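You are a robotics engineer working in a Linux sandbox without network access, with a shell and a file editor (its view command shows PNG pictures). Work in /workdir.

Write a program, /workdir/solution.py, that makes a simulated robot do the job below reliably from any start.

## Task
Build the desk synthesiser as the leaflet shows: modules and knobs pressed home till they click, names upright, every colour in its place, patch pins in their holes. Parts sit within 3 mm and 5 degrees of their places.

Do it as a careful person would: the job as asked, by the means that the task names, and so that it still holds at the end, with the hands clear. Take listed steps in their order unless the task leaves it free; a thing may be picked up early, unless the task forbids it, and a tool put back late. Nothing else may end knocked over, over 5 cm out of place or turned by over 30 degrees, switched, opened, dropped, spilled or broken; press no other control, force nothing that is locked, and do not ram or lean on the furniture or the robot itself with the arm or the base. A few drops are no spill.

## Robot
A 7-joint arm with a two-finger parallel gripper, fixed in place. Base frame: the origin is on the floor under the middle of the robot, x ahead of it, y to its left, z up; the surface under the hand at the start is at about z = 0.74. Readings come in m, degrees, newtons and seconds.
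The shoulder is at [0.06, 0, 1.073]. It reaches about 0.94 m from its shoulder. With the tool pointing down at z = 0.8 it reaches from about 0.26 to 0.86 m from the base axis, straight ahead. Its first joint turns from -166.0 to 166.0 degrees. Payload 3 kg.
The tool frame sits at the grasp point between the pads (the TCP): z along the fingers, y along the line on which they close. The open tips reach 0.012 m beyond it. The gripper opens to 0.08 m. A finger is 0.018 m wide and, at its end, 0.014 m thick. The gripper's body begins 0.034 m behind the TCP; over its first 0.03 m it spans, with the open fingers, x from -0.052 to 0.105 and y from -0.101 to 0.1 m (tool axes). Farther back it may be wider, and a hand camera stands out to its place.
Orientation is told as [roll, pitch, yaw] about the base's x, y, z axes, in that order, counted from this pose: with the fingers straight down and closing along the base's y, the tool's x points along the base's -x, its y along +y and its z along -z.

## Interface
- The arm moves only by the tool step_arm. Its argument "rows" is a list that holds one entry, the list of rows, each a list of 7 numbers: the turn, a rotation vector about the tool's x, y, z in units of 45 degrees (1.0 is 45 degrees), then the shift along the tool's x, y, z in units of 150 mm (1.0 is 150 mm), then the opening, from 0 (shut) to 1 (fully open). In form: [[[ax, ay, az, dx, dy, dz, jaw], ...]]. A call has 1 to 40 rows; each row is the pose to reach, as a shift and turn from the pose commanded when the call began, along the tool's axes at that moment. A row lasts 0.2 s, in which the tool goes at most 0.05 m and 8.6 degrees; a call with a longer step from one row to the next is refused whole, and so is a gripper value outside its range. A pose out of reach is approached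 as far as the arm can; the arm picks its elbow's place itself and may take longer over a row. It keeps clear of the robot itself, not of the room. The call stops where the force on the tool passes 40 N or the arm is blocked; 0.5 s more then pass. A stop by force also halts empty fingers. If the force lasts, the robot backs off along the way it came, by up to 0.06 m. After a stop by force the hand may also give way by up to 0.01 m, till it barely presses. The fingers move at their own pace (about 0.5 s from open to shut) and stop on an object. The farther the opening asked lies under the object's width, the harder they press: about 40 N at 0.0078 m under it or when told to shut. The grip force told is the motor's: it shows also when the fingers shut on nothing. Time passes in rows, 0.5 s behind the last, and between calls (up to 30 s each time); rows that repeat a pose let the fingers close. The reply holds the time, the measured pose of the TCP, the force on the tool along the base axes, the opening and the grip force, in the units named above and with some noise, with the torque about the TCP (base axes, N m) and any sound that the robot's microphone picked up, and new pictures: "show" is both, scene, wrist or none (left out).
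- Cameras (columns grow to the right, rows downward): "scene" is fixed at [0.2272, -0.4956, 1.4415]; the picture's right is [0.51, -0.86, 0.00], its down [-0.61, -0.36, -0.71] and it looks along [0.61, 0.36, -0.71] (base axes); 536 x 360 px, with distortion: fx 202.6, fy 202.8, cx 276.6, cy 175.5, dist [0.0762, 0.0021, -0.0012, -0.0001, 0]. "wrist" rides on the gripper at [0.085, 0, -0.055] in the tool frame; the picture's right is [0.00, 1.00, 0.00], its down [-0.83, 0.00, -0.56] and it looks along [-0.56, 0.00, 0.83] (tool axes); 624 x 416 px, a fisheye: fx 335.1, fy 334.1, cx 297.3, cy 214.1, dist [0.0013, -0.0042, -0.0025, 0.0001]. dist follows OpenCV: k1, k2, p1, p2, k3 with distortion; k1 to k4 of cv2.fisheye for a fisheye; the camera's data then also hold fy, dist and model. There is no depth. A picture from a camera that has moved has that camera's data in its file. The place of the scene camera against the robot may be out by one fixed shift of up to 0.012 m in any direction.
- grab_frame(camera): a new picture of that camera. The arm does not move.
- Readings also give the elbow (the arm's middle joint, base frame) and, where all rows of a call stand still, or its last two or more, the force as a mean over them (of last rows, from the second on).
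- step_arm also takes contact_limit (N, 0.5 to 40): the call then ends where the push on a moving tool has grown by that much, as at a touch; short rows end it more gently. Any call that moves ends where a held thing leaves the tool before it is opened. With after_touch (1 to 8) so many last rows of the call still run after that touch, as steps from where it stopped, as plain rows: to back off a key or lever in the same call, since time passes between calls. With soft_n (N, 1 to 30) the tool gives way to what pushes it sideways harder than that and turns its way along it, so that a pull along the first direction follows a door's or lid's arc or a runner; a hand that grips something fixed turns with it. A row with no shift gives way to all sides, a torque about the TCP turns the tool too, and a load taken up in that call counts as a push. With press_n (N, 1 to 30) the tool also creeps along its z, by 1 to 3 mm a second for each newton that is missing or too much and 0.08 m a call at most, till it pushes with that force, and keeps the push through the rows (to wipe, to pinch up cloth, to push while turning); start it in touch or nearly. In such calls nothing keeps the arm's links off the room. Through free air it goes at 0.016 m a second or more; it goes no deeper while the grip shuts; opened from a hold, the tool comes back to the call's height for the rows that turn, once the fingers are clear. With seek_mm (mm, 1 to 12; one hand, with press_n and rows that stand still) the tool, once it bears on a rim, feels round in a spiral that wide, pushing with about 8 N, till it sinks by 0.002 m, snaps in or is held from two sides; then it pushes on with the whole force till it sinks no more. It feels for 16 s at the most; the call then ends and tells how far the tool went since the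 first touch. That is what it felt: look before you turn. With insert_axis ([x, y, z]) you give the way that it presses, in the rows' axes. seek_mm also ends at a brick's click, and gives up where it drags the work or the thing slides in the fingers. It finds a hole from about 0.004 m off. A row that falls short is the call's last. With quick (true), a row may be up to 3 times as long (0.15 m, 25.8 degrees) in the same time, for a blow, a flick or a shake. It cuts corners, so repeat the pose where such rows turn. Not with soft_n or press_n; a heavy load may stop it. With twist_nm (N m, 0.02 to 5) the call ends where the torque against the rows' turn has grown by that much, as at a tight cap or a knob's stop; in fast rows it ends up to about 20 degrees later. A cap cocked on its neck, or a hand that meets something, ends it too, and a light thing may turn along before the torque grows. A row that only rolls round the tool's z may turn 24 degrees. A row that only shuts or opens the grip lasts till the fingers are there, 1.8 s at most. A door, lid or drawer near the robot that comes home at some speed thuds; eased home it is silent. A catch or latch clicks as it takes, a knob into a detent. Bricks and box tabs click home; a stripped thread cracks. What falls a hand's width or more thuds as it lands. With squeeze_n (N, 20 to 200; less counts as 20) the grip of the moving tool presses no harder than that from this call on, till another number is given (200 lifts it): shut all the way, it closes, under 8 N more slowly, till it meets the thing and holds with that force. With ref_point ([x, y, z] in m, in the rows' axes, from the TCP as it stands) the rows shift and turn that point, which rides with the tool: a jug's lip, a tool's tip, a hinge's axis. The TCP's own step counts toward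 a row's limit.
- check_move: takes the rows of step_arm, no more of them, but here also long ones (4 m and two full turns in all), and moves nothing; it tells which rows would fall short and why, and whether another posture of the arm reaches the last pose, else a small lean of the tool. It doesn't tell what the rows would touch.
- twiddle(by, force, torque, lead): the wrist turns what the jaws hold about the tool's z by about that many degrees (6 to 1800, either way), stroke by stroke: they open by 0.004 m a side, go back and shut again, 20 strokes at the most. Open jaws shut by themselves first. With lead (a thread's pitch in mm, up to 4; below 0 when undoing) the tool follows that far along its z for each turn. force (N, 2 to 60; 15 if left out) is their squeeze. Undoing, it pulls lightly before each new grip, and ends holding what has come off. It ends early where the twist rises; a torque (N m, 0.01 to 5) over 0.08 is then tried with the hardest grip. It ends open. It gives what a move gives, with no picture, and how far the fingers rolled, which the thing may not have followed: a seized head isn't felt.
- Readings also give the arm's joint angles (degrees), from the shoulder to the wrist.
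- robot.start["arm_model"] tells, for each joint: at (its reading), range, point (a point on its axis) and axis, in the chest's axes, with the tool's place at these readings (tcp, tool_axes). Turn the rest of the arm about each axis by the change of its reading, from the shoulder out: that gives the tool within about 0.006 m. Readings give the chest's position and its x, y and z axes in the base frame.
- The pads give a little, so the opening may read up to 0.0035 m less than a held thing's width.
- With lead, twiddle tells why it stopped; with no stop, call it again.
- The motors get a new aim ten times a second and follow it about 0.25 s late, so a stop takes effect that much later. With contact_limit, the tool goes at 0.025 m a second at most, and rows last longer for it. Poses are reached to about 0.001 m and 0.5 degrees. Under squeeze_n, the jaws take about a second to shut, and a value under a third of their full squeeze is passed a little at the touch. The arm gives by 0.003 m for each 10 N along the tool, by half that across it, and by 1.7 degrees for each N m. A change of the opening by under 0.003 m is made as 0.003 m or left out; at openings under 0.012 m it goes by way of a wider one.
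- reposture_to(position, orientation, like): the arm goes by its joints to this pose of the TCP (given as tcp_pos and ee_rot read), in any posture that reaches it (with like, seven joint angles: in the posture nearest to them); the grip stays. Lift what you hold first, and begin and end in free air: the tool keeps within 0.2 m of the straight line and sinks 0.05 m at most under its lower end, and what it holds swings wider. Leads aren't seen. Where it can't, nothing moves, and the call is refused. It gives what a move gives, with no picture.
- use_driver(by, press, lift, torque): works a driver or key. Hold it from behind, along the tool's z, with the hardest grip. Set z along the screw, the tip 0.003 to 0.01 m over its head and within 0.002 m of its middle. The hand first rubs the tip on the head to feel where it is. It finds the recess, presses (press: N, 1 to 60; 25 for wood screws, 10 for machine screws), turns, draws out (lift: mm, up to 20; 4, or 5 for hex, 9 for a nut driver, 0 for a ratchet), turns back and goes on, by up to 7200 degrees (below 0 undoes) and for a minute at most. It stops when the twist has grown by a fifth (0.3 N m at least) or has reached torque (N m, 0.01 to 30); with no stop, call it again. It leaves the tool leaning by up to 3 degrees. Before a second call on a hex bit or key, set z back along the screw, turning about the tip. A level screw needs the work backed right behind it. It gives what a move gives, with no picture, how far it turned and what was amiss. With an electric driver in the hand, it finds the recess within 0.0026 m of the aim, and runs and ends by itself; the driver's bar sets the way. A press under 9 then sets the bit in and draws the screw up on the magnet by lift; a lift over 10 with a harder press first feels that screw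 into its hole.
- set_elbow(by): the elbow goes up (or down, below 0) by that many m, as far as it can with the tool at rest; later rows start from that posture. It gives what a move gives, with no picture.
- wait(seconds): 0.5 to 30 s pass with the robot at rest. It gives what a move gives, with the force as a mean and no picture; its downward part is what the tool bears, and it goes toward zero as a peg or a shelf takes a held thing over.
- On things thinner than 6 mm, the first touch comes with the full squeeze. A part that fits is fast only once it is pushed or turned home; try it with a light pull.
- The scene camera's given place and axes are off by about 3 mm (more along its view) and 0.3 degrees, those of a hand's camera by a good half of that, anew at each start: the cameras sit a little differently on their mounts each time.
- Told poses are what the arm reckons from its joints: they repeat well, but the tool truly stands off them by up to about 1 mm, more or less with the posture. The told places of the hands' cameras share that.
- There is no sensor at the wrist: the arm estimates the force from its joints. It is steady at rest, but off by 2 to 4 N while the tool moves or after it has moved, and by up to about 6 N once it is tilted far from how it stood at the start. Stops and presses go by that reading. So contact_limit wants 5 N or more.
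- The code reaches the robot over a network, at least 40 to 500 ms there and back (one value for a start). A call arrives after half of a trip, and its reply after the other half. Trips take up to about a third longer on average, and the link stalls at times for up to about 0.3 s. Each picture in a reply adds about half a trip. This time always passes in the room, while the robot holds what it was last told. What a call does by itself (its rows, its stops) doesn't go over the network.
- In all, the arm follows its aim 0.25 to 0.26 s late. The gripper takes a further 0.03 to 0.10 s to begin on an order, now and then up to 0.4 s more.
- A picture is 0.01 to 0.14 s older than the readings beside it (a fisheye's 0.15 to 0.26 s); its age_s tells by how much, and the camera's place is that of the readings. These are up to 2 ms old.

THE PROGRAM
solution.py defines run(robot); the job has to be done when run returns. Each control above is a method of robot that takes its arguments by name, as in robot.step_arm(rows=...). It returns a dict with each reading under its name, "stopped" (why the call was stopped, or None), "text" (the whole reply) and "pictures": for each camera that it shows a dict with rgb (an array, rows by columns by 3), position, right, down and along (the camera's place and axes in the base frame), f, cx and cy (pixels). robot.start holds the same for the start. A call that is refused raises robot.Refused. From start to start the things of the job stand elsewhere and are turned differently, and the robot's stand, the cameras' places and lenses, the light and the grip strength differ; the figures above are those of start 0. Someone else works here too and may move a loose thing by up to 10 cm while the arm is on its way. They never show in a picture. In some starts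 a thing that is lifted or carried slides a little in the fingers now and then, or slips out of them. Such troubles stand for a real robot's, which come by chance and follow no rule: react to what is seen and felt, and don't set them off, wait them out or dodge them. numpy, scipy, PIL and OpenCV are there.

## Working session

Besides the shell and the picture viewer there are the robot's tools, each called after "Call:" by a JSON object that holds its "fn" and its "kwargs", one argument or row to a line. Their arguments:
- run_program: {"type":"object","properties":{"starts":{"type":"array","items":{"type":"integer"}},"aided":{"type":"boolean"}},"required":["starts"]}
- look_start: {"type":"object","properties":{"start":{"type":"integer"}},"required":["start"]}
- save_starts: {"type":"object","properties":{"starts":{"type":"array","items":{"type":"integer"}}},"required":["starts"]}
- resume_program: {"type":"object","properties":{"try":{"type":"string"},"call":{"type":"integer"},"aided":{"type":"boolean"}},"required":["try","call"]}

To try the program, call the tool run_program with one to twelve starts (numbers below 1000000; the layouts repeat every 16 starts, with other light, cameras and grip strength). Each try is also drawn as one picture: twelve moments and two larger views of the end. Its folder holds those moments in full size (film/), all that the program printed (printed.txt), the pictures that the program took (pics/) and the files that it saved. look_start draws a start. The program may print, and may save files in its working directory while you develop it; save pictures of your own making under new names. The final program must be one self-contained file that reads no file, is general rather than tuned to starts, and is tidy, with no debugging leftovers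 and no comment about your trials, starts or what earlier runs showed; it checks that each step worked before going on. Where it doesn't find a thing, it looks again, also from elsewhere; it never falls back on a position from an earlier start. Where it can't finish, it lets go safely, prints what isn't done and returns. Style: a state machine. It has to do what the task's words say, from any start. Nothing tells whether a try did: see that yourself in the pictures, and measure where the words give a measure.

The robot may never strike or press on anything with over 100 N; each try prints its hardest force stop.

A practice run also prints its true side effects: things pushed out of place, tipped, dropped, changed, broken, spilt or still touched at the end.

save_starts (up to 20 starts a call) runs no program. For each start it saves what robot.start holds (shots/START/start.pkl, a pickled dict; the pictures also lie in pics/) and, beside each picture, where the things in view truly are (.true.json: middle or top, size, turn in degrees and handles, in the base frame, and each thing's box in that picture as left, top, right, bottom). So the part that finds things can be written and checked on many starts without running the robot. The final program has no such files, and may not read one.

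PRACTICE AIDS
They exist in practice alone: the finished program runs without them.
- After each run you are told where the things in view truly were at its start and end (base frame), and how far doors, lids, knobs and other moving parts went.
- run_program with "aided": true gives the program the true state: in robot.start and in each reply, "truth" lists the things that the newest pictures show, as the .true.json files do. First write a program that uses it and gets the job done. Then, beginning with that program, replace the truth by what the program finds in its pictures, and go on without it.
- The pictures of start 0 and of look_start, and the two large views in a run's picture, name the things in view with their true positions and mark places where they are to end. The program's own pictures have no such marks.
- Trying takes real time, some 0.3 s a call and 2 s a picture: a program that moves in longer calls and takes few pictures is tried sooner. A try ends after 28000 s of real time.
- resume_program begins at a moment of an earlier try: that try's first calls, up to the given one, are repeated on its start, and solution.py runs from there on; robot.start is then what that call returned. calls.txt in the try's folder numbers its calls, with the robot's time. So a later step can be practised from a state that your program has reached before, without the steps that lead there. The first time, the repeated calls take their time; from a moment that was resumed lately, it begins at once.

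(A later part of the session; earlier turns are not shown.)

View /workdir/runs/037_start180/film.png

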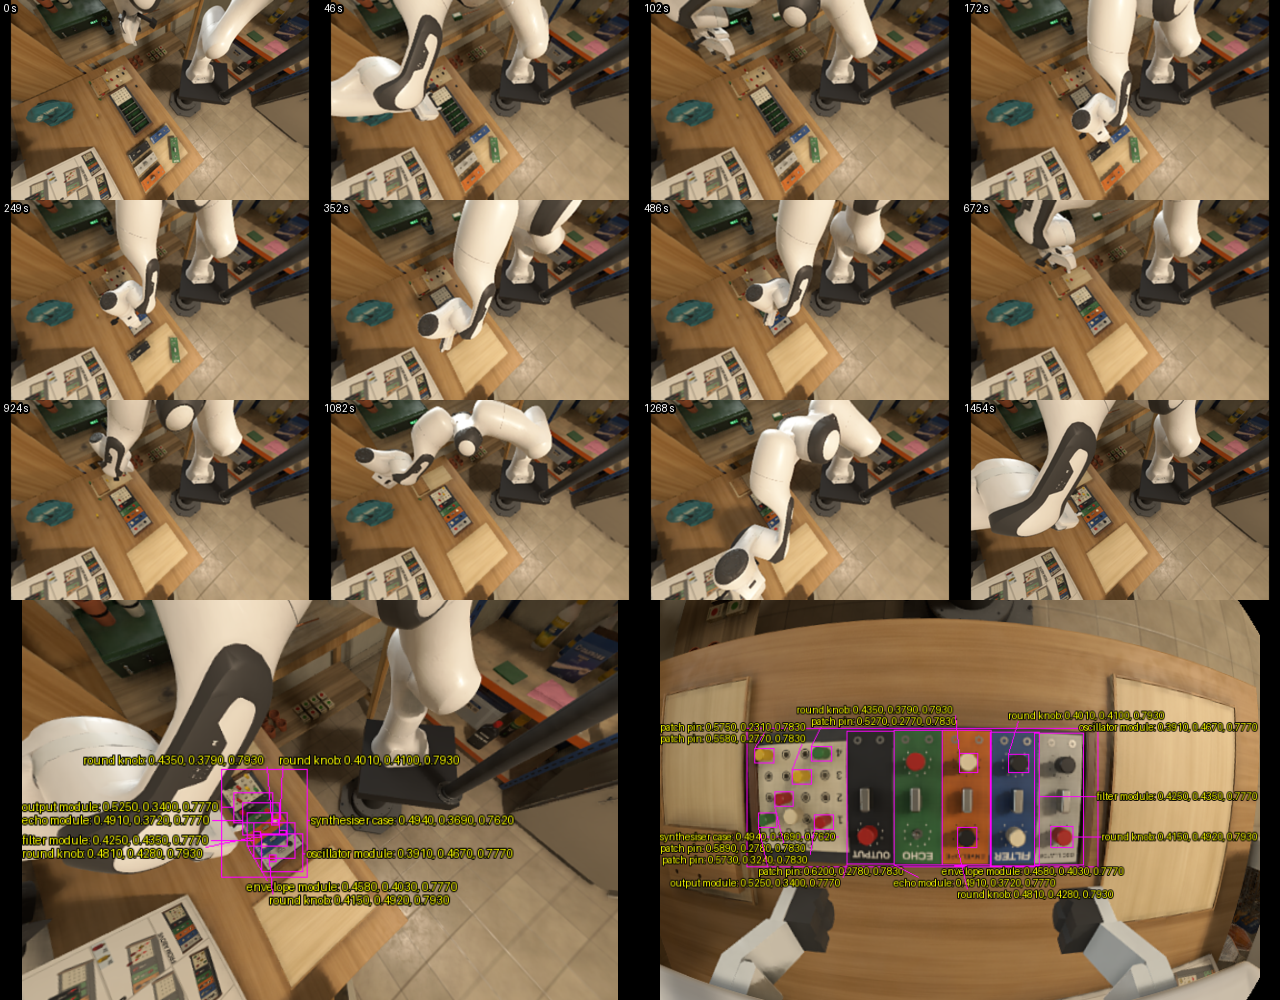

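```bash
cd /workdir && ls runs/037_start180/pics | tail -8; cat dev/mont.py; cat dev/rp.py | head -60; cut -c1-200 runs/037_start180/calls.txt | sed -n '225,330p'
```

```text
602_wrist.json
602_wrist.png
603_wrist.json
603_wrist.png
604_wrist.json
604_wrist.png
605_wrist.json
605_wrist.png
import sys
from geo import *
D=sys.argv[1].rstrip('/')+'/'; ims=[]
for n in sys.argv[2:]:
    r=load(D+n+'.pkl'); c=r['pictures'].get('wrist') or r['pictures']['scene']
    im=c['rgb']
    if im.shape[0]==416: im=cv2.resize(im[130:370,150:450],None,fx=1.5,fy=1.5,interpolation=cv2.INTER_CUBIC)
    else: im=cv2.resize(im,(450,360))
    im=im.copy(); cv2.putText(im,n,(5,15),0,.5,(255,0,255)); ims.append(im)
while len(ims)%3: ims.append(ims[0]*0)
save('/workdir/v/a.png',np.vstack([np.hstack(ims[i:i+3]) for i in range(0,len(ims),3)]))
"""Offline access to a debug run: R=Run('016_start35'); R.view(n), R.room()."""
from ds import *
import glob, json
class Run:
    def __init__(s, name):
        s.d = glob.glob(f'/workdir/runs/*{name}')[-1] + '/'; s.calls = pickle.load(open(s.d + 'calls.pkl', 'rb')); s.st = pickle.load(open(s.d + 'state.pkl', 'rb'))
        s.pics = [i for i, c in enumerate(s.calls) if i and not isinstance(c[2], str) and c[2].get('pictures')]
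        s.files = dict(zip(s.pics, sorted(glob.glob(s.d + 'pics/*_wrist.png'), key=lambda f: int(os.path.basename(f).split('_')[0]))[1:]))
        s.K = Kinematics(s.calls[0][2]) if "arm_model" in s.calls[0][2] else None
    def reply(s, n):
        r = dict(s.calls[n][2]); r['pictures'] = {k: dict(v) for k, v in r['pictures'].items()}
        if n in s.files: r['pictures']['wrist']['rgb'] = cv2.imread(s.files[n])[..., ::-1].copy()
        return r
    def view(s, n):
        r = s.reply(n); v = View(r['pictures']['wrist'], r['grip_width']); v.correct(s.st['mount']); v.name = n
        if s.st['white'] is not None: v.balance(s.st['white'])
        return v
    def views(s, a, b): return [s.view(n) for n in s.pics if a <= n <= b]
    def room(s):
        r = Room(); r.desk, r.furniture = s.st["desk"], s.st["furniture"]; r.unknown = ~np.any([look_up(r.desk, o * area_points(DESK, .004), .004) for o in (1, 1.2, 1.5)], 0); r.case = Frame(*s.st['case']); r.tray = s.st['tray'] is not None and Frame(*s.st['tray']) or None; return r
    def eyes(s):
        e = Eyes.__new__(Eyes); e.room = s.room(); e.kinematics = s.K; return e
def roommap(room, txt=''):
    z = cv2.dilate(Relief(room).heights, np.ones((3, 3)))[::4, ::4]
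    col = cv2.applyColorMap(np.clip((z - 0.70) / 0.3 * 255, 0, 255).astype(np.uint8), cv2.COLORMAP_JET)[..., ::-1].copy()
    h, w = room.desk.shape; col = col[:h, :w]; col[(room.desk == 0) & (z[:h, :w] < .741)] = 0
    im = np.transpose(col, (1, 0, 2))[::-1, ::-1].astype(np.uint8).copy()[20:300, 40:440]; cv2.putText(im, txt, (2, 14), 0, .5, (255, 255, 255)); return im
225 559.7 s step_arm
226 562.8 s step_arm
227 564.6 s step_arm
228 570.3 s step_arm
229 572.0 s step_arm
230 576.0 s step_arm
231 577.8 s step_arm
232 583.0 s step_arm
233 584.9 s step_arm
234 588.0 s step_arm
235 589.8 s step_arm
236 594.8 s step_arm
237 596.5 s step_arm
238 600.3 s step_arm
239 602.0 s step_arm
240 606.8 s step_arm
241 608.5 s step_arm
242 612.0 s step_arm
243 613.8 s step_arm
244 617.0 s step_arm
245 618.8 s step_arm
246 622.9 s step_arm
247 624.6 s step_arm
248 630.6 s step_arm
249 633.0 s step_arm
250 634.3 s set_elbow
251 635.2 s step_arm
252 637.3 s step_arm
253 638.7 s step_arm
254 642.6 s step_arm
255 644.3 s step_arm
256 650.1 s step_arm
257 651.9 s step_arm
258 654.4 s step_arm
259 656.1 s step_arm
260 665.6 s step_arm
261 667.3 s step_arm
262 672.4 s step_arm
263 673.9 s set_elbow
264 674.7 s step_arm
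265 676.5 s step_arm
266 687.3 s step_arm
267 690.9 s step_arm
268 692.1 s set_elbow
269 693.0 s step_arm
270 694.8 s step_arm
271 704.3 s step_arm
272 705.1 s step_arm
273 706.9 s step_arm
274 711.0 s step_arm
275 712.2 s set_elbow
276 713.0 s step_arm
277 714.8 s step_arm
278 719.1 s step_arm
279 720.8 s step_arm
280 725.4 s step_arm
281 726.4 s set_elbow
282 727.2 s step_arm
283 729.0 s step_arm
284 736.7 s step_arm
285 738.5 s step_arm
286 748.5 s step_arm
287 751.6 s step_arm
288 752.9 s set_elbow
289 753.7 s step_arm
290 755.4 s step_arm
291 762.9 s step_arm
292 765.2 s step_arm
293 768.6 s step_arm
294 772.3 s step_arm
295 773.9 s step_arm
296 776.9 s step_arm
297 780.4 s step_arm
298 782.6 s step_arm
299 784.7 s step_arm
300 785.9 s step_arm
301 787.3 s step_arm
302 789.6 s step_arm
303 797.1 s step_arm
304 798.6 s set_elbow
305 799.5 s step_arm
306 807.2 s step_arm
307 810.3 s step_arm
308 811.8 s step_arm
309 816.5 s step_arm
310 818.0 s step_arm
311 824.4 s step_arm
312 825.8 s step_arm
313 827.3 s step_arm
314 828.3 s step_arm
315 831.6 s step_arm
316 833.0 s step_arm
317 834.9 s step_arm
318 835.7 s step_arm
319 837.4 s step_arm
320 838.6 s step_arm
321 840.7 s step_arm
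322 843.9 s step_arm
323 845.5 s step_arm
324 849.3 s step_arm
325 850.7 s step_arm
326 852.2 s step_arm
327 853.4 s step_arm
328 857.0 s step_arm
329 858.3 s step_arm
330 862.6 s step_arm
```

```bash
cd /workdir && cat src/50_job.py
```

```text
# ----------------------------------------------------------------------------------- the job

MOST_TRIES = 14
ENTRY = {'module': 0.027, 'knob': 0.010, 'pin': 0.013}
CLICK_FORCE = 28.0


def leaflet():
    """The seats in the order in which the leaflet fills them."""
    modules = [Seat(f'{name} module', 'module', colour, x, 0.0) for (name, colour, _), x in zip(MODULES, BAYS)]
    knobs = [Seat(f'{place} knob of the {module.name}', 'knob', colour, module.x, y, module)
             for module, (_, _, colours) in zip(modules, MODULES)
             for place, colour, y in zip(('upper', 'lower'), colours, SHAFTS)]
    pins = [Seat(f'{colour} pin in {hole}', 'pin', colour, *HOLES[4 * 'ABCD'.index(hole[0]) + int(hole[1]) - 1])
            for colour, hole in PINS]
    return modules + knobs + pins


class Job:
    """The state machine: each state does one step, checks it and returns the next state."""

    def __init__(self, robot):
        self.arm, self.room = Arm(robot), Room()
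        self.kinematics = self.arm.kinematics
        self.pilot = Pilot(self.arm, self.room)
        self.eyes = Eyes(self.pilot)
        self.seats = leaflet()
        self.views = []
        self.seat = self.part = self.grasp = self.home = self.goal = None
        self.lost_at = []
        self.doubted = []
        self.failed_grasps = []
        self.seated = False
        self.clicks = self.pops = 0
        self.searches = self.reviews = self.hindrances = 0

    def run(self):
        state = self.find_case
        while state:
            try:
                state = state()
            except Slipped:
                state = self.after_slip
            except Hindered:
                state = self.back_off

    @property
    def open_seats(self):
        return [seat for seat in self.seats if seat not in self.room.fitted]

    @property
    def wanted_modules(self):
        return [seat.colour for seat in self.open_seats if seat.kind == 'module']

    @property
    def click_owed(self):
        """Whether the part in hand has yet to click, or a latch has opened since the last check."""
        return self.arm.clicks < self.clicks + (self.seat.kind != 'pin')

    def overview(self, azimuth, outward):
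        """A picture from high over this bearing, with the camera's side toward the robot or away."""
        target = np.append(self.kinematics.shoulder[:2], DESK) + (0.55 if outward else 0.68) * heading(azimuth)
        yaw, tilt = (azimuth + 180.0, 40.0) if outward else (azimuth, 15.0)
        return self.eyes.picture_from(Pose(sighting(target, yaw, tilt, 0.5), yaw, tilt))

    # Getting to know the room.

    def find_case(self):
        """Looks round till the case is in sight, then charts the desk about it."""
        glances = []
        for azimuth in (25, -10, 60, 95, -45, 130, -80):
            glances.append(self.overview(azimuth, outward=False))
            score, case = search(glances[-1:], lambda step: draw_case(step, 0), PATCH_PANEL)[0]
            if score > 0.62:
                break
        else:
            score, case = search(glances, lambda step: draw_case(step, 0), PATCH_PANEL)[0]
        middle = self.kinematics.azimuth(case.at())
        self.views = [self.overview(middle + turn, outward=False) for turn in (-70, -35, 0, 35)]
        self.views += [self.overview(middle + turn, outward=True) for turn in (52, 17, -17, -52)]
        self.room.case = search(self.views, lambda step: draw_case(step, 0), PATCH_PANEL)[0][1]
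        self.eyes.mount = fit_mount(self.views, self.room.case)
        self.room.chart(self.eyes.adjust(self.views))
        return self.calibrate

    def calibrate(self):
        """Measures the camera's mount and colour cast on the patch panel, from four sides."""
        eyes, room = self.eyes, self.room
        if not (eyes.look_at_case() or eyes.look_at_case((-0.05, 0.05))):
            return self.finish
        middle, views = room.case.at(*HOLES.mean(0)), []
        for turn, tilt, distance in ((-70, 0, 0.18), (0, 20, 0.26), (70, 10, 0.2), (170, 10, 0.2)):
            yaws = self.kinematics.azimuth(middle) + turn + np.array([0, -20, 20, -40, 40])
            views += eyes.look(middle, distance, yaws=yaws, tilt=tilt)
        eyes.mount = fit_mount(self.views + views, room.case)
        eyes.white = panel_colour(eyes.adjust(views), room.case)
        self.views = eyes.adjust(self.views + views)
        eyes.look_at_case()
        return self.find_parts

    def find_parts(self):
        """Finds the modules, the tray, and the knobs and pins on and round it."""
        eyes, room = self.eyes, self.room
        eyes.find_modules(self.views, self.wanted_modules)
        trays = []
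        for score, tray in search(self.views, draw_tray, BOARD)[:5]:
            quality, tray = fit_tray(nearest(self.views, tray.at(), 4) or self.views, replace(tray, z=RIM), 0.006)
            trays.append((score + 2 * quality - room.case.covers(tray.at(), CASE_HALF + 0.06), tray))
        tray = max(trays, key=lambda item: item[0])[1]
        close = [view for y, side in ((-0.13, 0.09), (0.0, -0.09), (0.13, 0.09))
                 for view in eyes.look(tray.at(0.0, y), 0.29, (-side, side), tray.yaw + BROADSIDE)]
        room.tray = fit_tray(close, tray, 0.003)[1]
        self.views += close
        room.chart(self.views)
        eyes.find_small_parts(close, room.tray, 0.27)
        self.views = []
        return self.choose

    def search_again(self):
        """Looks over the desk for a missing part, from other places each time."""
        self.searches += 1
        room = self.room
        yaws = 75.0 * self.searches + np.arange(0.0, 360.0, 30.0)
        toward_tray = unit(room.tray.at(z=DESK) - room.case.at(z=DESK))
        row = room.case.at(z=DESK) + np.outer((-0.2, -0.32, 0.0, -0.44, 0.2), toward_tray)
        tray = [room.tray.at(x, y) for x, y in ((0, 0), (0, 0.15), (0, -0.15), (-0.14, 0.08), (-0.14, -0.08))]
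        places = np.array([*row, *tray] if self.seat.kind == 'module' else [*tray, *row[::-1]])
        places += 0.03 * heading(130.0 * self.searches)
        tilt = 0.0 if self.seat.kind == 'module' and self.searches % 2 else 27.0
        for point in (*self.lost_at, *places[room.on_desk(places, -0.05)]):
            self.scan(point, 0.27, 0.17, yaws, tilt)
            if any(part.failures < 3 and self.plain(part) for part in self.candidates()):
                return self.choose
        self.seat.tries += 3
        return self.choose

    @staticmethod
    def plain(part):
        """Whether the part was seen well enough to stop looking for it."""
        return part.kind != 'module' or part.quality > SURE_MODULE_QUALITY

    def scan(self, point, distance, reach, yaws=None, tilt=27.0):
        """Takes a stereo pair of this place and renews what is known of the parts there."""
        views, frame = self.eyes.look(point, distance, (-distance / 4, distance / 4), yaws, tilt), Frame(*point, 0.0)
        if self.seat.kind != 'module':
            self.eyes.follow_tray(views)
            self.eyes.find_small_parts(views, frame, reach, {self.seat.colour: 0.005 * self.seat.tries})
            return views
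        self.eyes.find_modules(views, self.wanted_modules, frame, reach + 0.06)
        if not any(self.plain(part) and frame.covers(part.centre, reach + 0.06) for part in self.candidates()):
            self.eyes.find_fallen(views, self.seat.colour, frame, reach)
        return views

    # One part after the other.

    def candidates(self):
        return [part for part in self.room.loose if (part.kind, part.colour) == (self.seat.kind, self.seat.colour)]

    def choose(self):
        """Takes up the leaflet's next seat and a part for it, first one that is in the way on the case."""
        ready = [seat for seat in self.open_seats if seat.tries < MOST_TRIES and seat.base not in self.open_seats]
        if not ready:
            return self.review
        self.seat = ready[0]
        parts = [part for part in self.candidates() if part.failures < 5]
        if not parts:
            return self.search_again
        self.part = max(parts, key=lambda part: part.quality - 0.15 * part.failures
                        + 0.4 * (part.kind != 'module' and self.room.case.covers(part.centre, CASE_HALF)))
        return self.inspect

    def inspect(self):
        """Looks closely at the chosen part, which may have been moved since it was last seen."""
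        self.seat.tries += 1
        known = self.part
        setbacks = known.failures + self.seat.tries // 4
        yaws, tilt = 100.0 * setbacks + np.arange(0.0, 360.0, 30.0) if setbacks else None, 27.0
        if known.kind == 'module' and not known.standing:
            yaws = bearing(known.axis) + (-1) ** known.failures * np.array([20, -20, 50, -50, 80, -80, 120, -120, 180])
            tilt -= min(known.slant, 32.0)
        earlier = self.candidates()
        views = self.scan(known.centre, 0.22, 0.06, yaws, tilt)
        fresh = [part for part in self.candidates() if part not in earlier]
        same = [part for part in fresh if self.bears_out(known, part)]
        self.room.forget([known])
        if not same:
            faint = [part for part in fresh if not self.plain(part)]
            self.room.forget(faint if known in self.doubted else [])
            self.doubted += faint
            if known.kind != 'module':
                self.eyes.find_small_parts(views, known.frame, 0.16)
            return self.choose
        self.part = min(same, key=lambda part: np.linalg.norm(part.centre - known.centre))
        self.part.failures = max(self.part.failures, known.failures * self.part.overlaps(known))
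        for seat in self.open_seats:
            if self.part.sits_like(seat.part(self.room.case)):
                self.seat = seat
                return self.adopt
        if self.part.kind == 'module' and not self.part.standing:
            return self.inspect if known.standing else self.plan
        if self.part.kind == 'knob':
            self.eyes.find_bore(self.part, views)
        return self.plan if self.part.way_known else self.give_up_part

    def bears_out(self, known, part):
        """Whether a new sighting is of the known part; a faint one has to repeat its pose."""
        apart = np.linalg.norm(part.centre - known.centre)
        if self.plain(part):
            return apart < 0.04
        return apart < 0.012 and part.axis @ known.axis > 0.93 and abs(part.name @ known.name) > 0.96

    def adopt(self):
        """Leaves a part that is found in its seat there, and presses it if it has to click."""
        self.room.loose.remove(self.part)
        self.home, self.seated = self.seat.part(self.room.case), True
        return self.check if self.part.kind == 'pin' else self.press_home

    def give_up_part(self):
        self.part.failures += 1
        return self.choose

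    def plan(self):
        """Chooses a grasp that leads to the seat, or else to a place where the part lies better."""
        part, planner = self.part, Planner(self.kinematics, self.room, self.part)
        module, lying = part.kind == 'module', not part.standing
        grasps = planner.grasps(part)
        if lying and not module and (part.failures or all(grasp.value < 1.2 for grasp in grasps)):
            grasps += planner.skewed_grasps(part)
        for grasp in grasps:
            grasp.value -= 0.5 * sum(grasp.pose.resembles(pose) for pose in self.failed_grasps)
        grasps.sort(key=lambda grasp: -grasp.value)
        homes = [] if module and lying else [self.seat.part(self.room.case)]
        if part.kind == 'pin' and lying:
            homes += self.room.block_homes(part)
        for least in (1.3, -np.inf):
            good = [grasp for grasp in grasps if grasp.value > least]
            for self.home in homes:
                self.grasp, self.goal = planner.direct(good, self.home)
                if self.grasp:
                    return self.grip
            self.home, self.grasp = None, planner.indirect(good if part.failures < 2 or not part.upright else [])
            if self.grasp:
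                return self.grip
            awkward = lying and not any(grasp.value > (0.2 if module else 0.8) for grasp in grasps)
            if (awkward or lying and least < 0) and part.failures < 4 and planner.nudging(part):
                return self.nudge
        return self.give_up_part

    def nudge(self):
        """Rolls a hemmed-in knob or pin into the open, or tips an overturned module back."""
        pose, shift = Planner(self.kinematics, self.room, self.part).nudging(self.part)
        self.arm.opening = FULL_OPENING if self.part.kind == 'module' else 0.0
        self.pilot.travel(pose.moved(0.016 * UP))
        self.arm.go(pose.moved(-0.001 * UP), step=0.002, contact_limit=6.0)
        self.arm.ease()
        self.arm.go(self.arm.pose.moved(shift), step=0.003, contact_limit=15.0)
        self.arm.rise(0.03)
        self.part.centre = self.part.centre + shift / 2
        return self.inspect if self.seat.tries < MOST_TRIES else self.choose

    def grip(self):
        """Closes on the part, gently if it is only to be put down again, and lifts it if its width is found."""
        arm, grasp = self.arm, self.grasp
        arm.opening = grasp.opening
        self.failed_grasps.append(grasp.pose)
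        self.pilot.travel(grasp.pose.moved(0.02 * heading(grasp.pose.yaw + 90.0, grasp.pose.bank + 90.0)))
        if arm.feel_to(grasp.pose) < 0.003:
            arm.shut(gentle=self.home is None)
            if abs(arm.width + 0.001 - grasp.width) < 0.001 + 0.07 * grasp.width:
                self.failed_grasps.pop()
                self.room.take(self.part)
                grasp.offset = ((self.part.centre - arm.place) @ arm.axes - grasp.centre) * (1, 0, 1)
                arm.held_width = arm.width
                arm.rise(0.018)
                return self.insert if self.home else self.set_down
            arm.open_to(grasp.opening)
        arm.rise(0.03)
        self.part.failures += 1
        return self.inspect if self.seat.tries < MOST_TRIES else self.choose

    def carry_to(self, pose):
        self.pilot.travel(pose, (self.part.bulk() - self.grasp.pose.place) @ self.grasp.pose.axes)

    def release(self):
        self.arm.open_to(self.grasp.width + 0.007)
        self.arm.rise(0.035)

    def as_held(self, pose):
        """The planned pose, corrected for where the fingers have truly closed on the part."""
        return pose.moved(-pose.axes @ self.grasp.offset)

    def insert(self):
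        """Brings the held part into its bay, shaft or hole, and presses what has to click."""
        arm, kind, pose = self.arm, self.part.kind, self.as_held(self.goal)
        self.carry_to(pose.moved((ENTRY[kind] + 0.007) * UP))
        found = arm.feel_to(pose.moved(0.0015 * UP)) < 0.004 or arm.seek()
        if not found or arm.place[2] - pose.place[2] > ENTRY[kind] - 0.004:
            arm.rise(0.015)
            self.part.failures += 1
            return self.set_down
        if kind != 'pin' and self.click_owed:
            arm.press(CLICK_FORCE)
        self.release()
        if not self.room.case.covers(self.home.centre, CASE_HALF):
            return self.left_at(self.home)
        self.seated = False
        return self.press_home if self.click_owed else self.check

    def press_home(self):
        """Presses the part with the shut fingertips till it clicks; after a pop also those near it."""
        arm = self.arm
        parts = [seat.part(self.room.case) for seat in (self.seat, *self.room.fitted) if seat.kind != 'pin']
        parts.sort(key=lambda part: np.linalg.norm(part.centre - self.home.centre))
        arm.shut()
        for part in parts[:6 if arm.pops > self.pops else 1]:
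            if self.click_owed:
                pose = Planner(self.kinematics, self.room).touching(part.crown, arm.pose.yaw)
                self.pilot.travel(pose.moved((ENTRY[part.kind] + 0.007) * UP))
                arm.feel_to(pose)
                arm.press(30.0, rows=10)
                arm.rise(0.02)
        return self.check

    def check(self):
        """Looks whether the part is in its place, and where the case now stands."""
        views = self.eyes.look_at_case() or self.eyes.look_at_case((-0.05, 0.05))
        clicked = self.seat.kind != 'pin' and not self.click_owed
        self.clicks, self.pops = self.arm.clicks, self.arm.pops
        if clicked or self.seated or views and self.eyes.in_place(views, self.seat.part(self.room.case)):
            self.room.fitted.append(self.seat)
            self.lost_at = []
        else:
            self.lost_at = [self.home.centre]
            self.scan(self.home.centre, 0.22, 0.12)
        return self.choose

    def set_down(self):
        """Puts the held part down where it suits the next grasp, or else where it came from."""
        resting = Planner(self.kinematics, self.room).resting(self.grasp)
        pose, part = resting[:2] if resting else (self.grasp.pose, self.part)
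        pose = self.as_held(pose)
        self.carry_to(pose.moved(ENTRY[part.kind] * UP))
        self.arm.feel_to(pose)
        self.arm.ease()
        self.release()
        if self.home:
            self.eyes.look_at_case()
        return self.left_at(part)

    def left_at(self, part):
        failures = self.part.failures if self.home else (self.part.failures + 1) * self.part.upright
        self.part = replace(part, failures=failures)
        self.room.loose.append(self.part)
        return self.inspect if self.seat.tries < MOST_TRIES else self.choose

    # Mishaps, and the end.

    def after_slip(self):
        """Looks for the part that has left the fingers, a little way back along their path."""
        back = (self.grasp.pose.place - self.arm.place)[:2]
        under = np.append(self.arm.place[:2] + unit(back) * min(0.07, np.linalg.norm(back)), DESK)
        self.lost_at = [under]
        self.arm.rise(0.04)
        self.arm.rest(8)
        self.scan(under, 0.27, 0.17)
        return self.choose

    def back_off(self):
        """Frees the hand after a move that failed, puts down what it holds and tries anew."""
        self.hindrances += 1
        if self.hindrances > 12:
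            return self.finish
        self.arm.rise(0.04)
        if self.arm.held_width:
            return self.set_down
        if self.seat is None:
            return self.find_case
        self.seat.tries += 1
        return self.give_up_part if self.part else self.choose

    def review(self):
        """Looks over the work once more, and goes back to what is not in its place."""
        self.reviews += 1
        views = self.eyes.look_at_case((-0.05, 0.05))
        amiss = [seat for seat in self.room.fitted if views and seat.kind == 'pin'
                 and not self.eyes.in_place(views, seat.part(self.room.case))]
        self.room.fitted = [seat for seat in self.room.fitted if seat not in amiss]
        self.lost_at = [seat.part(self.room.case).centre for seat in amiss]
        for seat in self.open_seats:
            seat.tries = min(seat.tries, MOST_TRIES // 2)
        for part in self.room.loose:
            part.failures = min(part.failures, 1)
        return self.choose if self.open_seats and self.reviews < 3 else self.finish

    def finish(self):
        """Leaves the hand open and clear of the desk, and tells what is not done."""
        for seat in self.open_seats:
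            print(f'Not done: the {seat.name}.')
        try:
            if self.arm.held_width:
                self.arm.feel_to(self.arm.pose.at_height(DESK + 0.012))
            self.arm.open_to(self.arm.width + 0.01)
            self.arm.go(self.arm.pose.at_height(max(self.arm.place[2], DESK + 0.25)))
        except (Slipped, Hindered):
            print('The hand could not be drawn back.')


def run(robot):
    Job(robot).run()
```

```bash
cd /workdir && python3 - <<'E'
import cv2, glob, os, numpy as np
ims=[]
for s in range(178,190):
    f=sorted(glob.glob(f'runs/037_start{s}/pics/*_wrist.png'), key=lambda f:int(os.path.basename(f).split('_')[0]))[-1]
    im=cv2.imread(f)[60:330,70:530].copy(); cv2.putText(im,str(s),(5,20),0,.7,(255,0,255),2); ims.append(im)
cv2.imwrite('v/a.png',np.vstack([np.hstack(ims[i:i+3]) for i in range(0,12,3)]))
f='runs/037_start180/pics/605_wrist.png'
cv2.imwrite('v/b.png',cv2.resize(cv2.imread(f)[100:300,70:330],None,fx=4,fy=4,interpolation=cv2.INTER_CUBIC))
E
cat dev/tail.py; cat dev/lg.sh; cat dev/build.sh
```

```text
# ---- dev tail ----
import pickle, time, traceback, functools
np.set_printoptions(suppress=True, precision=4, linewidth=200)
LOG, NOTES = [], []
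QUIET = ('clock', 'tcp_pos', 'ee_rot', 'wrist_force', 'moment', 'grip_width', 'finger_force', 'joint angles', 'elbow', 'chest position', 'chest axes', 'mean force', "joints allow a turn about the tool's z of")
def strip(r):
    r = dict(r); r['pictures'] = {k: {a: b for a, b in v.items() if a != 'rgb'} for k, v in r.get('pictures', {}).items()}; return r
class Proxy:
    def __init__(s, robot):
        s.r, s.start, s.Refused, s.calls = robot, robot.start, robot.Refused, [('start', {}, strip(robot.start))]
    def __getattr__(s, name):
        def call(**kw):
            try: r = getattr(s.r, name)(**kw)
            except s.Refused as e:
                s.calls.append((name, kw, str(e))); LOG.append(f'    #{len(s.calls)-1} REFUSED {e}'); raise
            s.calls.append((name, kw, strip(r)))
            extra = [l for l in r['text'].split('\n') if l.split(':')[0] not in QUIET and 'picture' not in l[:12]]
            o = ' '.join(f'{k}={v}' for k, v in kw.items() if k in ('contact_limit', 'press_n', 'seek_mm')) + (' PIC' if r.get('pictures') else '')
            LOG.append(f"    #{len(s.calls)-1} {name[:4]} n{len(kw.get('rows',[[]])[0])} {o} t{r['clock']:.0f} {r['tcp_pos']} F{r['wrist_force']} w{r['grip_width']} {r['stopped'] or ''} {' | '.join(extra)[:260]}")
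            return r
        return call
def pp(p): return p and f'{p.colour} {p.kind} {p.centre.round(4)} ax{p.axis.round(2)} q{p.quality:.2f} f{p.failures}' + (f' slant {p.slant:.0f} yaw {p.frame.yaw:.0f}' if p.kind == 'module' else '')
def traced(name, fn):
    @functools.wraps(fn)
    def g(self, *a, **k):
        LOG.append(f'{name} [{self.seat and self.seat.name} try {self.seat and self.seat.tries}]'); t0 = time.process_time()
        if name in ('after_slip', 'back_off', 'search_again', 'press_home', 'give_up_part', 'nudge', 'adopt'): NOTES.append(f'{name}@{len(self.arm.robot.calls)}')
        try: r = fn(self, *a, **k)
        except (Slipped, Hindered) as e: LOG.append(f'  !! {e!r}'); raise
        if name in ('inspect', 'choose'): LOG.append(f'  part {pp(self.part)}')
        if name == 'inspect' and r.__name__ == 'choose': NOTES.append(f'gone@{len(self.arm.robot.calls)}')
        if name == 'grip' and r.__name__ == 'inspect': NOTES.append(f'missed@{len(self.arm.robot.calls)}')
        if name == 'insert' and r.__name__ == 'set_down': NOTES.append(f'noentry@{len(self.arm.robot.calls)}')
        if name == 'insert': LOG.append(f'  held off{self.grasp.offset.round(4)}')
        if name == 'check' and self.seat not in self.room.fitted: NOTES.append(f'unseen@{len(self.arm.robot.calls)}')
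        if name == 'plan' and self.grasp: g_ = self.grasp; LOG.append(f'  grasp {g_.pose.place.round(4)} yaw {g_.pose.yaw:.0f} tilt {g_.pose.tilt:.0f} bank {g_.pose.bank:.0f} open {g_.opening:.3f} c{g_.centre.round(4)} lean {g_.lean:.0f} v{g_.value:.2f} -> {self.home and self.home.centre}')
        if name in ('calibrate', 'check'): LOG.append(f'  case {self.room.case.row} mount {self.eyes.mount}')
        if name in ('find_parts', 'search_again', 'after_slip'): LOG.append(f'  tray {self.room.tray.row}'); LOG.extend('  loose ' + pp(p) for p in sorted(self.room.loose, key=lambda p: (p.kind, p.colour)))
        if time.process_time() - t0 > 4: LOG.append(f'  cpu {time.process_time() - t0:.0f}')
        return r
    return g
for _n in 'find_case calibrate find_parts search_again choose inspect adopt give_up_part plan nudge grip insert press_home check set_down after_slip back_off review finish'.split():
    if hasattr(Job, _n): setattr(Job, _n, traced(_n, getattr(Job, _n)))
_unwind = Pilot.unwind
def _u(self, goal): NOTES.append(f'unwind@{len(self.arm.robot.calls)}'); return _unwind(self, goal)
Pilot.unwind = _u
_ft = Eyes.follow_tray
def _f(self, views):
    old = self.room.tray; _ft(self, views)
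    if self.room.tray is not old: LOG.append(f'  tray shifted {(self.room.tray.row - old.row).round(4)}')
Eyes.follow_tray = _f
def run(robot):
    px = Proxy(robot); job = Job(px); t0 = time.time()
    try: job.run()
    except Exception: LOG.append(traceback.format_exc()); print(traceback.format_exc()[-700:])
    open('log.txt', 'w').write('\n'.join(LOG) + '\n'); pickle.dump(px.calls, open('calls.pkl', 'wb'))
    pickle.dump(dict(mount=job.eyes.mount, white=job.eyes.white, desk=job.room.desk, furniture=job.room.furniture, case=job.room.case and job.room.case.row, tray=job.room.tray and job.room.tray.row), open('state.pkl', 'wb'))
    print('fitted', len(job.room.fitted), 'calls', len(px.calls), 'real', round(time.time() - t0), 'MB', __import__('resource').getrusage(0).ru_maxrss // 1024, 'pops', job.arm.pops, *NOTES[:25])
#!/bin/sh
# lg.sh run first last: log lines between two call numbers
awk -v a=$2 -v b=$3 '/^    #/{n=substr($1,2)+0} n>=a-1&&n<=b' runs/*$1/log.txt | grep -v '^  loose' | sed -E 's/stopped in row ([0-9]+): ([^;]{0,40})[^|]*/S\1:\2/; s/contact_limit/cl/; s/stops so far[^|]*//; s/\| stopped in row.*//' | cut -c1-${4:-170}
#!/bin/sh
# build.sh: dev/sol.py only; build.sh dbg: solution.py with the debug tail; build.sh final: plain solution.py
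cd /workdir && cat src/*.py > dev/sol.py
[ "$1" = dbg ] && cat dev/sol.py dev/tail.py > solution.py
[ "$1" = final ] && cp dev/sol.py solution.py
python3 -m py_compile dev/sol.py
```

View /workdir/v/a.png

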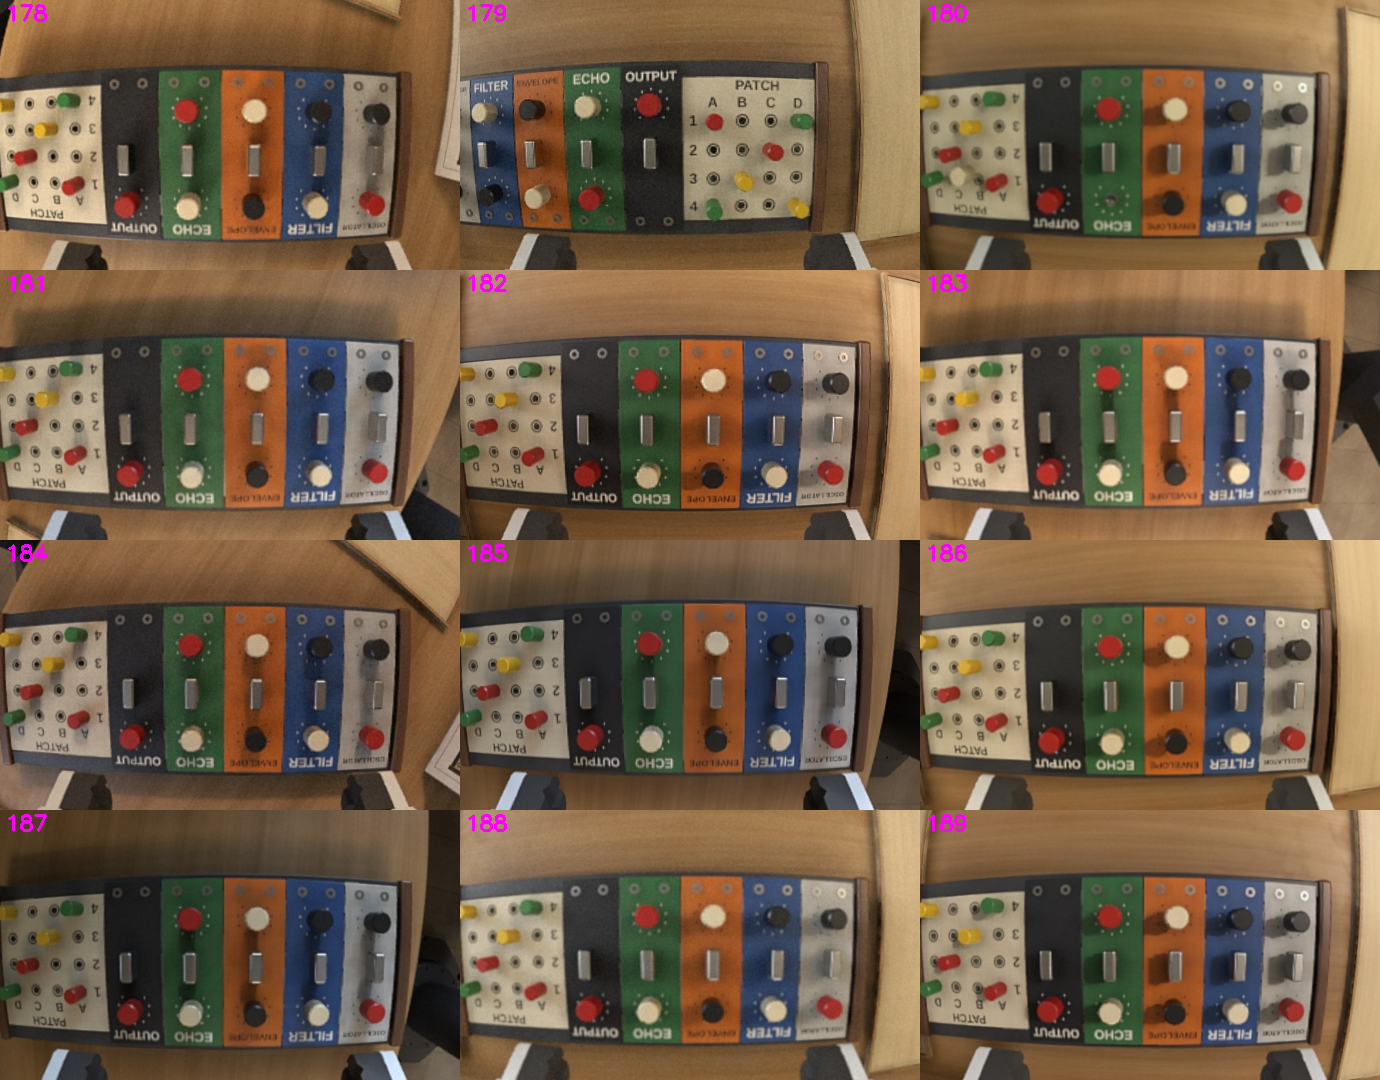

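View /workdir/v/b.png

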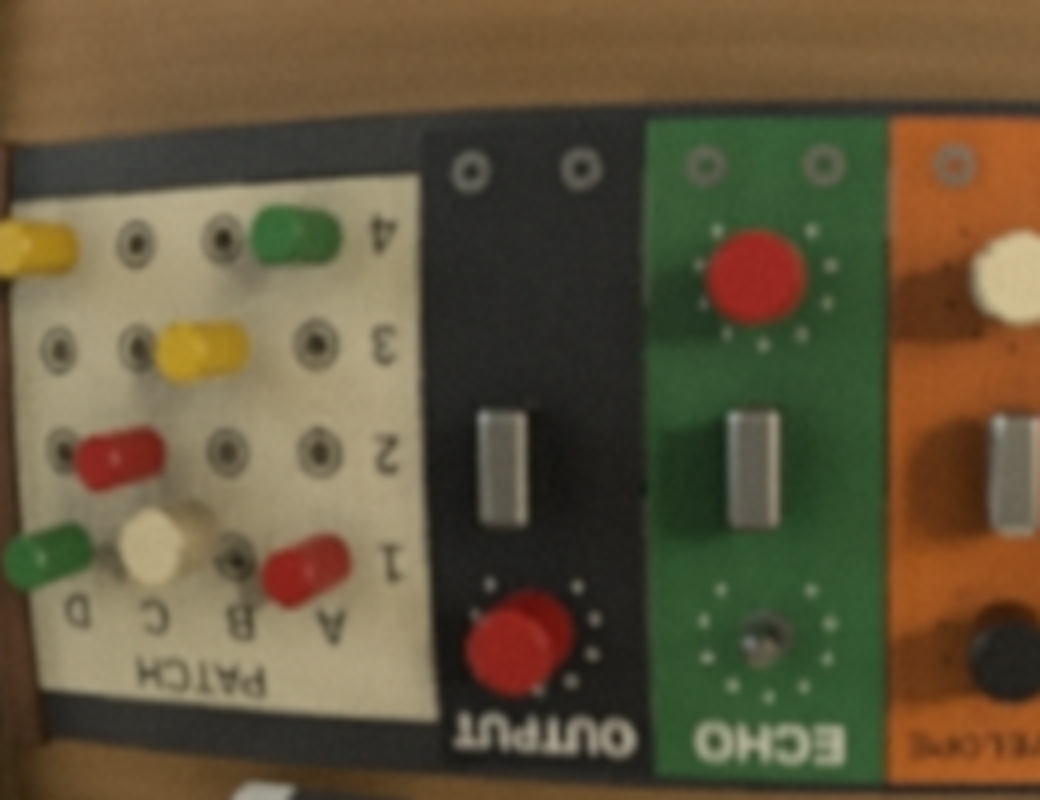

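```bash
cd /workdir && sed -n 1,212p src/35_parts.py
```

```text
def panel_colour(views, case):
    """The log colour of the patch panel between its holes."""
    points = spread(case.row, HOLES[[0, 1, 2, 4, 5, 6, 8, 9, 10]] + (0.011, -0.011))
    colours = [sample(view.log, view.project(points[view.sees(points)])) for view in views
               if view.sees(points).any()]
    colours = np.concatenate(colours)
    unclipped = colours[colours.max(1) < np.log(250)]
    return np.median(unclipped if len(unclipped) > 5 else colours, 0)


# --------------------------------------------------------------------------------- the parts

def depth_below(kind, rise):
    """How far a knob or a pin's head reaches below its centre when its axis rises by this sine."""
    return np.abs(rise) * LENGTH[kind] / 2 + np.sqrt(np.maximum(1 - rise ** 2, 0)) * RADIUS[kind]


@dataclass(eq=False)
class Part:
    """A knob or a pin's head, with its axis toward the end that goes in."""
    kind: str
    colour: str
    centre: np.ndarray
    axis: np.ndarray
    quality: float = 0.0
    way_known: bool = False
    failures: int = 0

    @property
    def frame(self):
        """The frame at the centre that has its x along the part."""
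        return Frame(*self.centre, float(bearing(self.axis)))

    @property
    def standing(self):
        return abs(self.axis[2]) > 0.9

    @property
    def upright(self):
        return bool(self.standing and self.axis[2] < 0)

    @property
    def foot(self):
        return self.centre[2] - depth_below(self.kind, self.axis[2])

    @property
    def crown(self):
        """The middle of the end that is pressed."""
        return self.centre - LENGTH[self.kind] / 2 * self.axis

    def overlaps(self, other):
        return other.kind != 'module' and np.linalg.norm(self.centre - other.centre) < 0.0095

    def sits_like(self, other):
        return ((self.kind, self.colour) == (other.kind, other.colour) and self.axis @ other.axis > 0.99
                and np.linalg.norm(self.centre - other.centre) < 0.003)

    def bulk(self):
        """Points on the part's outside, enough to keep it clear of other things."""
        tip = TIP_LENGTH if self.kind == 'pin' else 0.0
        ends = self.centre + np.outer((-LENGTH[self.kind] / 2, LENGTH[self.kind] / 2 + tip), self.axis)
        return np.concatenate([ends + step for step in RADIUS[self.kind] * np.vstack([np.eye(3), -np.eye(3)])])

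    def slabs(self):
        """The part as flat tops: pairs of a height and points that span the top."""
        pieces = [(0.0, RADIUS[self.kind], LENGTH[self.kind])]
        if self.kind == 'pin':
            pieces.append(((LENGTH['pin'] + TIP_LENGTH) / 2, TIP_RADIUS, TIP_LENGTH))
        middle, rise, run = self.centre[2], self.axis[2], np.linalg.norm(self.axis[:2])
        if self.standing:
            return [(middle + rise * along + length / 2, self.centre + radius * heading(np.arange(0, 360, 22.5)))
                    for along, radius, length in pieces]
        return [(middle + rise * along + abs(rise) * length / 2 + radius,
                 self.frame.box((length / 2, radius), run * along)) for along, radius, length in pieces]


@dataclass(eq=False)
class Module(Part):
    """The middle of a module's panel, with the axis out of its back and the way to its name."""
    name: np.ndarray = None

    @property
    def axes(self):
        return np.column_stack([np.cross(self.axis, self.name), self.name, -self.axis])

    @property
    def row(self):
        return np.append(self.centre, Rotation.from_matrix(self.axes).as_euler('ZXY', degrees=True))

    @property
    def frame(self):
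        return Frame(*self.centre, float(bearing(self.name)))

    @property
    def slant(self):
        return math.degrees(math.acos(np.clip(-self.axis[2], -1, 1)))

    @property
    def standing(self):
        return self.slant < 20.0

    @property
    def foot(self):
        return self.bulk()[:, 2].min()

    @property
    def crown(self):
        return self.centre - TAB_HEIGHT * self.axis

    def overlaps(self, other):
        return other.kind == 'module' and np.linalg.norm(self.centre - other.centre) < 0.027

    def sits_like(self, other):
        return super().sits_like(other) and self.name @ other.name > 0.99

    def bulk(self):
        return self.centre + MODULE_EDGES[0] @ self.axes.T

    def slabs(self):
        boxes = [self.centre + lattice(*corners.T) @ self.axes.T for corners in MODULE_BOXES]
        return [(corners[:, 2].max(), corners) for corners in boxes]

    def levelled(self):
        """The module set level about the middle of its tab."""
        return replace(self, centre=self.centre - TAB_HEIGHT / 2 * (self.axis + UP), axis=-UP,
                       name=heading(self.frame.yaw))


# ---------------------------------------------------------------------------- seeing modules

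def module_seeds(views, colour):
    """Rough poses of panels of this colour, with scores, the best first."""
    step = 0.004
    shape = Drawing(MODULE_HALF + 0.012, step, (-0.6,))
    shape.box(0, 0, MODULE_HALF, (1.0,))
    seeds = []
    for view in views:
        frame = Frame(*view.on_level(view.middle - (0, 30), BOARD + MODULE_HEIGHT), 0.0)
        plan, seen = view.plan(view.tint(colour), frame, (0.45, 0.45), step)
        x, y = plan_axes((0.45, 0.45), step)
        scores = []
        for yaw in range(0, 180, 10):
            kernel = np.pad(shape.image[..., 0], ((4, 4), (14, 14)))
            middle = (np.array(kernel.shape[::-1]) - 1) / 2
            kernel = cv2.warpAffine(kernel, cv2.getRotationMatrix2D(tuple(middle), -yaw, 1.0),
                                    kernel.shape[::-1])
            scores.append(cv2.filter2D(plan * seen, -1, kernel / kernel[kernel > 0].sum()))
        best = np.max(scores, 0)
        for row, column in peaks(best, 0.3, 15):
            yaw = 10.0 * np.argmax([score[row, column] for score in scores])
            seeds.append((float(best[row, column]), Frame(*frame.at(x[column], y[row]), yaw)))
    return sorted(seeds, key=lambda item: -item[0])


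def peaks(image, least, size):
    return np.argwhere((image > least) & (image == ndimage.maximum_filter(image, size)))


def box_edges(boxes, steps):
    """Points along the boxes' edges, the normals of the two faces that meet there, and the boxes' numbers."""
    rows = []
    for number, (corners, step) in enumerate(zip(boxes, steps)):
        for axis, ends in itertools.product(range(3), itertools.product((0, 1), repeat=2)):
            others = [other for other in range(3) if other != axis]
            faces = np.eye(3)[others] * (2 * np.array(ends)[:, None] - 1)
            stations = np.linspace(*corners[:, axis], 2 * round(np.ptp(corners[:, axis]) / step) + 1)[1::2]
            rows += [(np.insert(corners[ends, others], axis, along), *faces, number) for along in stations]
    return [np.array(column) for column in zip(*rows)]


MODULE_EDGES = box_edges(MODULE_BOXES, (0.012, 0.018, 0.008))
PANEL_POINTS = np.concatenate([lattice((-0.017, 0.017), np.linspace(-0.045, 0.045, 5), 0.0),
                               lattice((-0.018, 0.0, 0.018), (-0.061, 0.061), (0.0, -0.002))])
BODY_POINTS = np.concatenate([lattice((-0.0195, 0.0195), (-0.044, 0.0, 0.044), (-0.021, -0.01)),
                              lattice((-0.012, 0.012), (-0.044, 0.0, 0.044), -0.0273)])
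BODY_NORMALS = np.where(BODY_POINTS[:, 2:] < -0.027, UP, (1.0, 0.0, 0.0))
CORE_POINTS = lattice((-0.015, 0.015), (-0.046, 0.0, 0.046), (-0.023, -0.004))
MODULE_PLAY = np.array([1, 1, 0.8, 800, 500, 1000])


def module_axes(rows):
    """A module's axes as columns, for poses given as rows of x, y, z, yaw, pitch and roll."""
    return Rotation.from_euler('ZXY', np.asarray(rows)[..., 3:], degrees=True).as_matrix()


def placed(rows, points):
    """Points of a module's frame in the room, for each of these poses."""
    return np.asarray(rows)[..., None, :3] + points @ np.swapaxes(module_axes(rows), -1, -2)


def in_sight(points, cameras):
    """Whether neither the panel nor the body hides these points; all in the module's frame."""
    walls = MODULE_BOXES[:2, :, None, None] + np.array([2e-4, -2e-4])[:, None, None, None]
    crossings = (walls - points) / (cameras - points)
    enter, leave = crossings.min(1).max(-1), crossings.max(1).min(-1)
    return ~((enter < leave) & (leave > 0)).any(0)


def surface_score(views, rows, points, normals, colour):
    """How well what shows of these points of a module has the colour."""
    axes, places = module_axes(rows), placed(rows, points)
    total, shown = 0.0, len(views) / 3
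    for view in views:
        cameras = (view.position - rows[:, None, :3]) @ axes
        weights = in_sight(points, cameras) * view.sees(places) * np.abs((unit(cameras - points) * normals).sum(-1))
        total = total + (weights * sample(view.tint(colour), view.project(places))).sum(1)
        shown = shown + weights.sum(1)
    return total / shown
```

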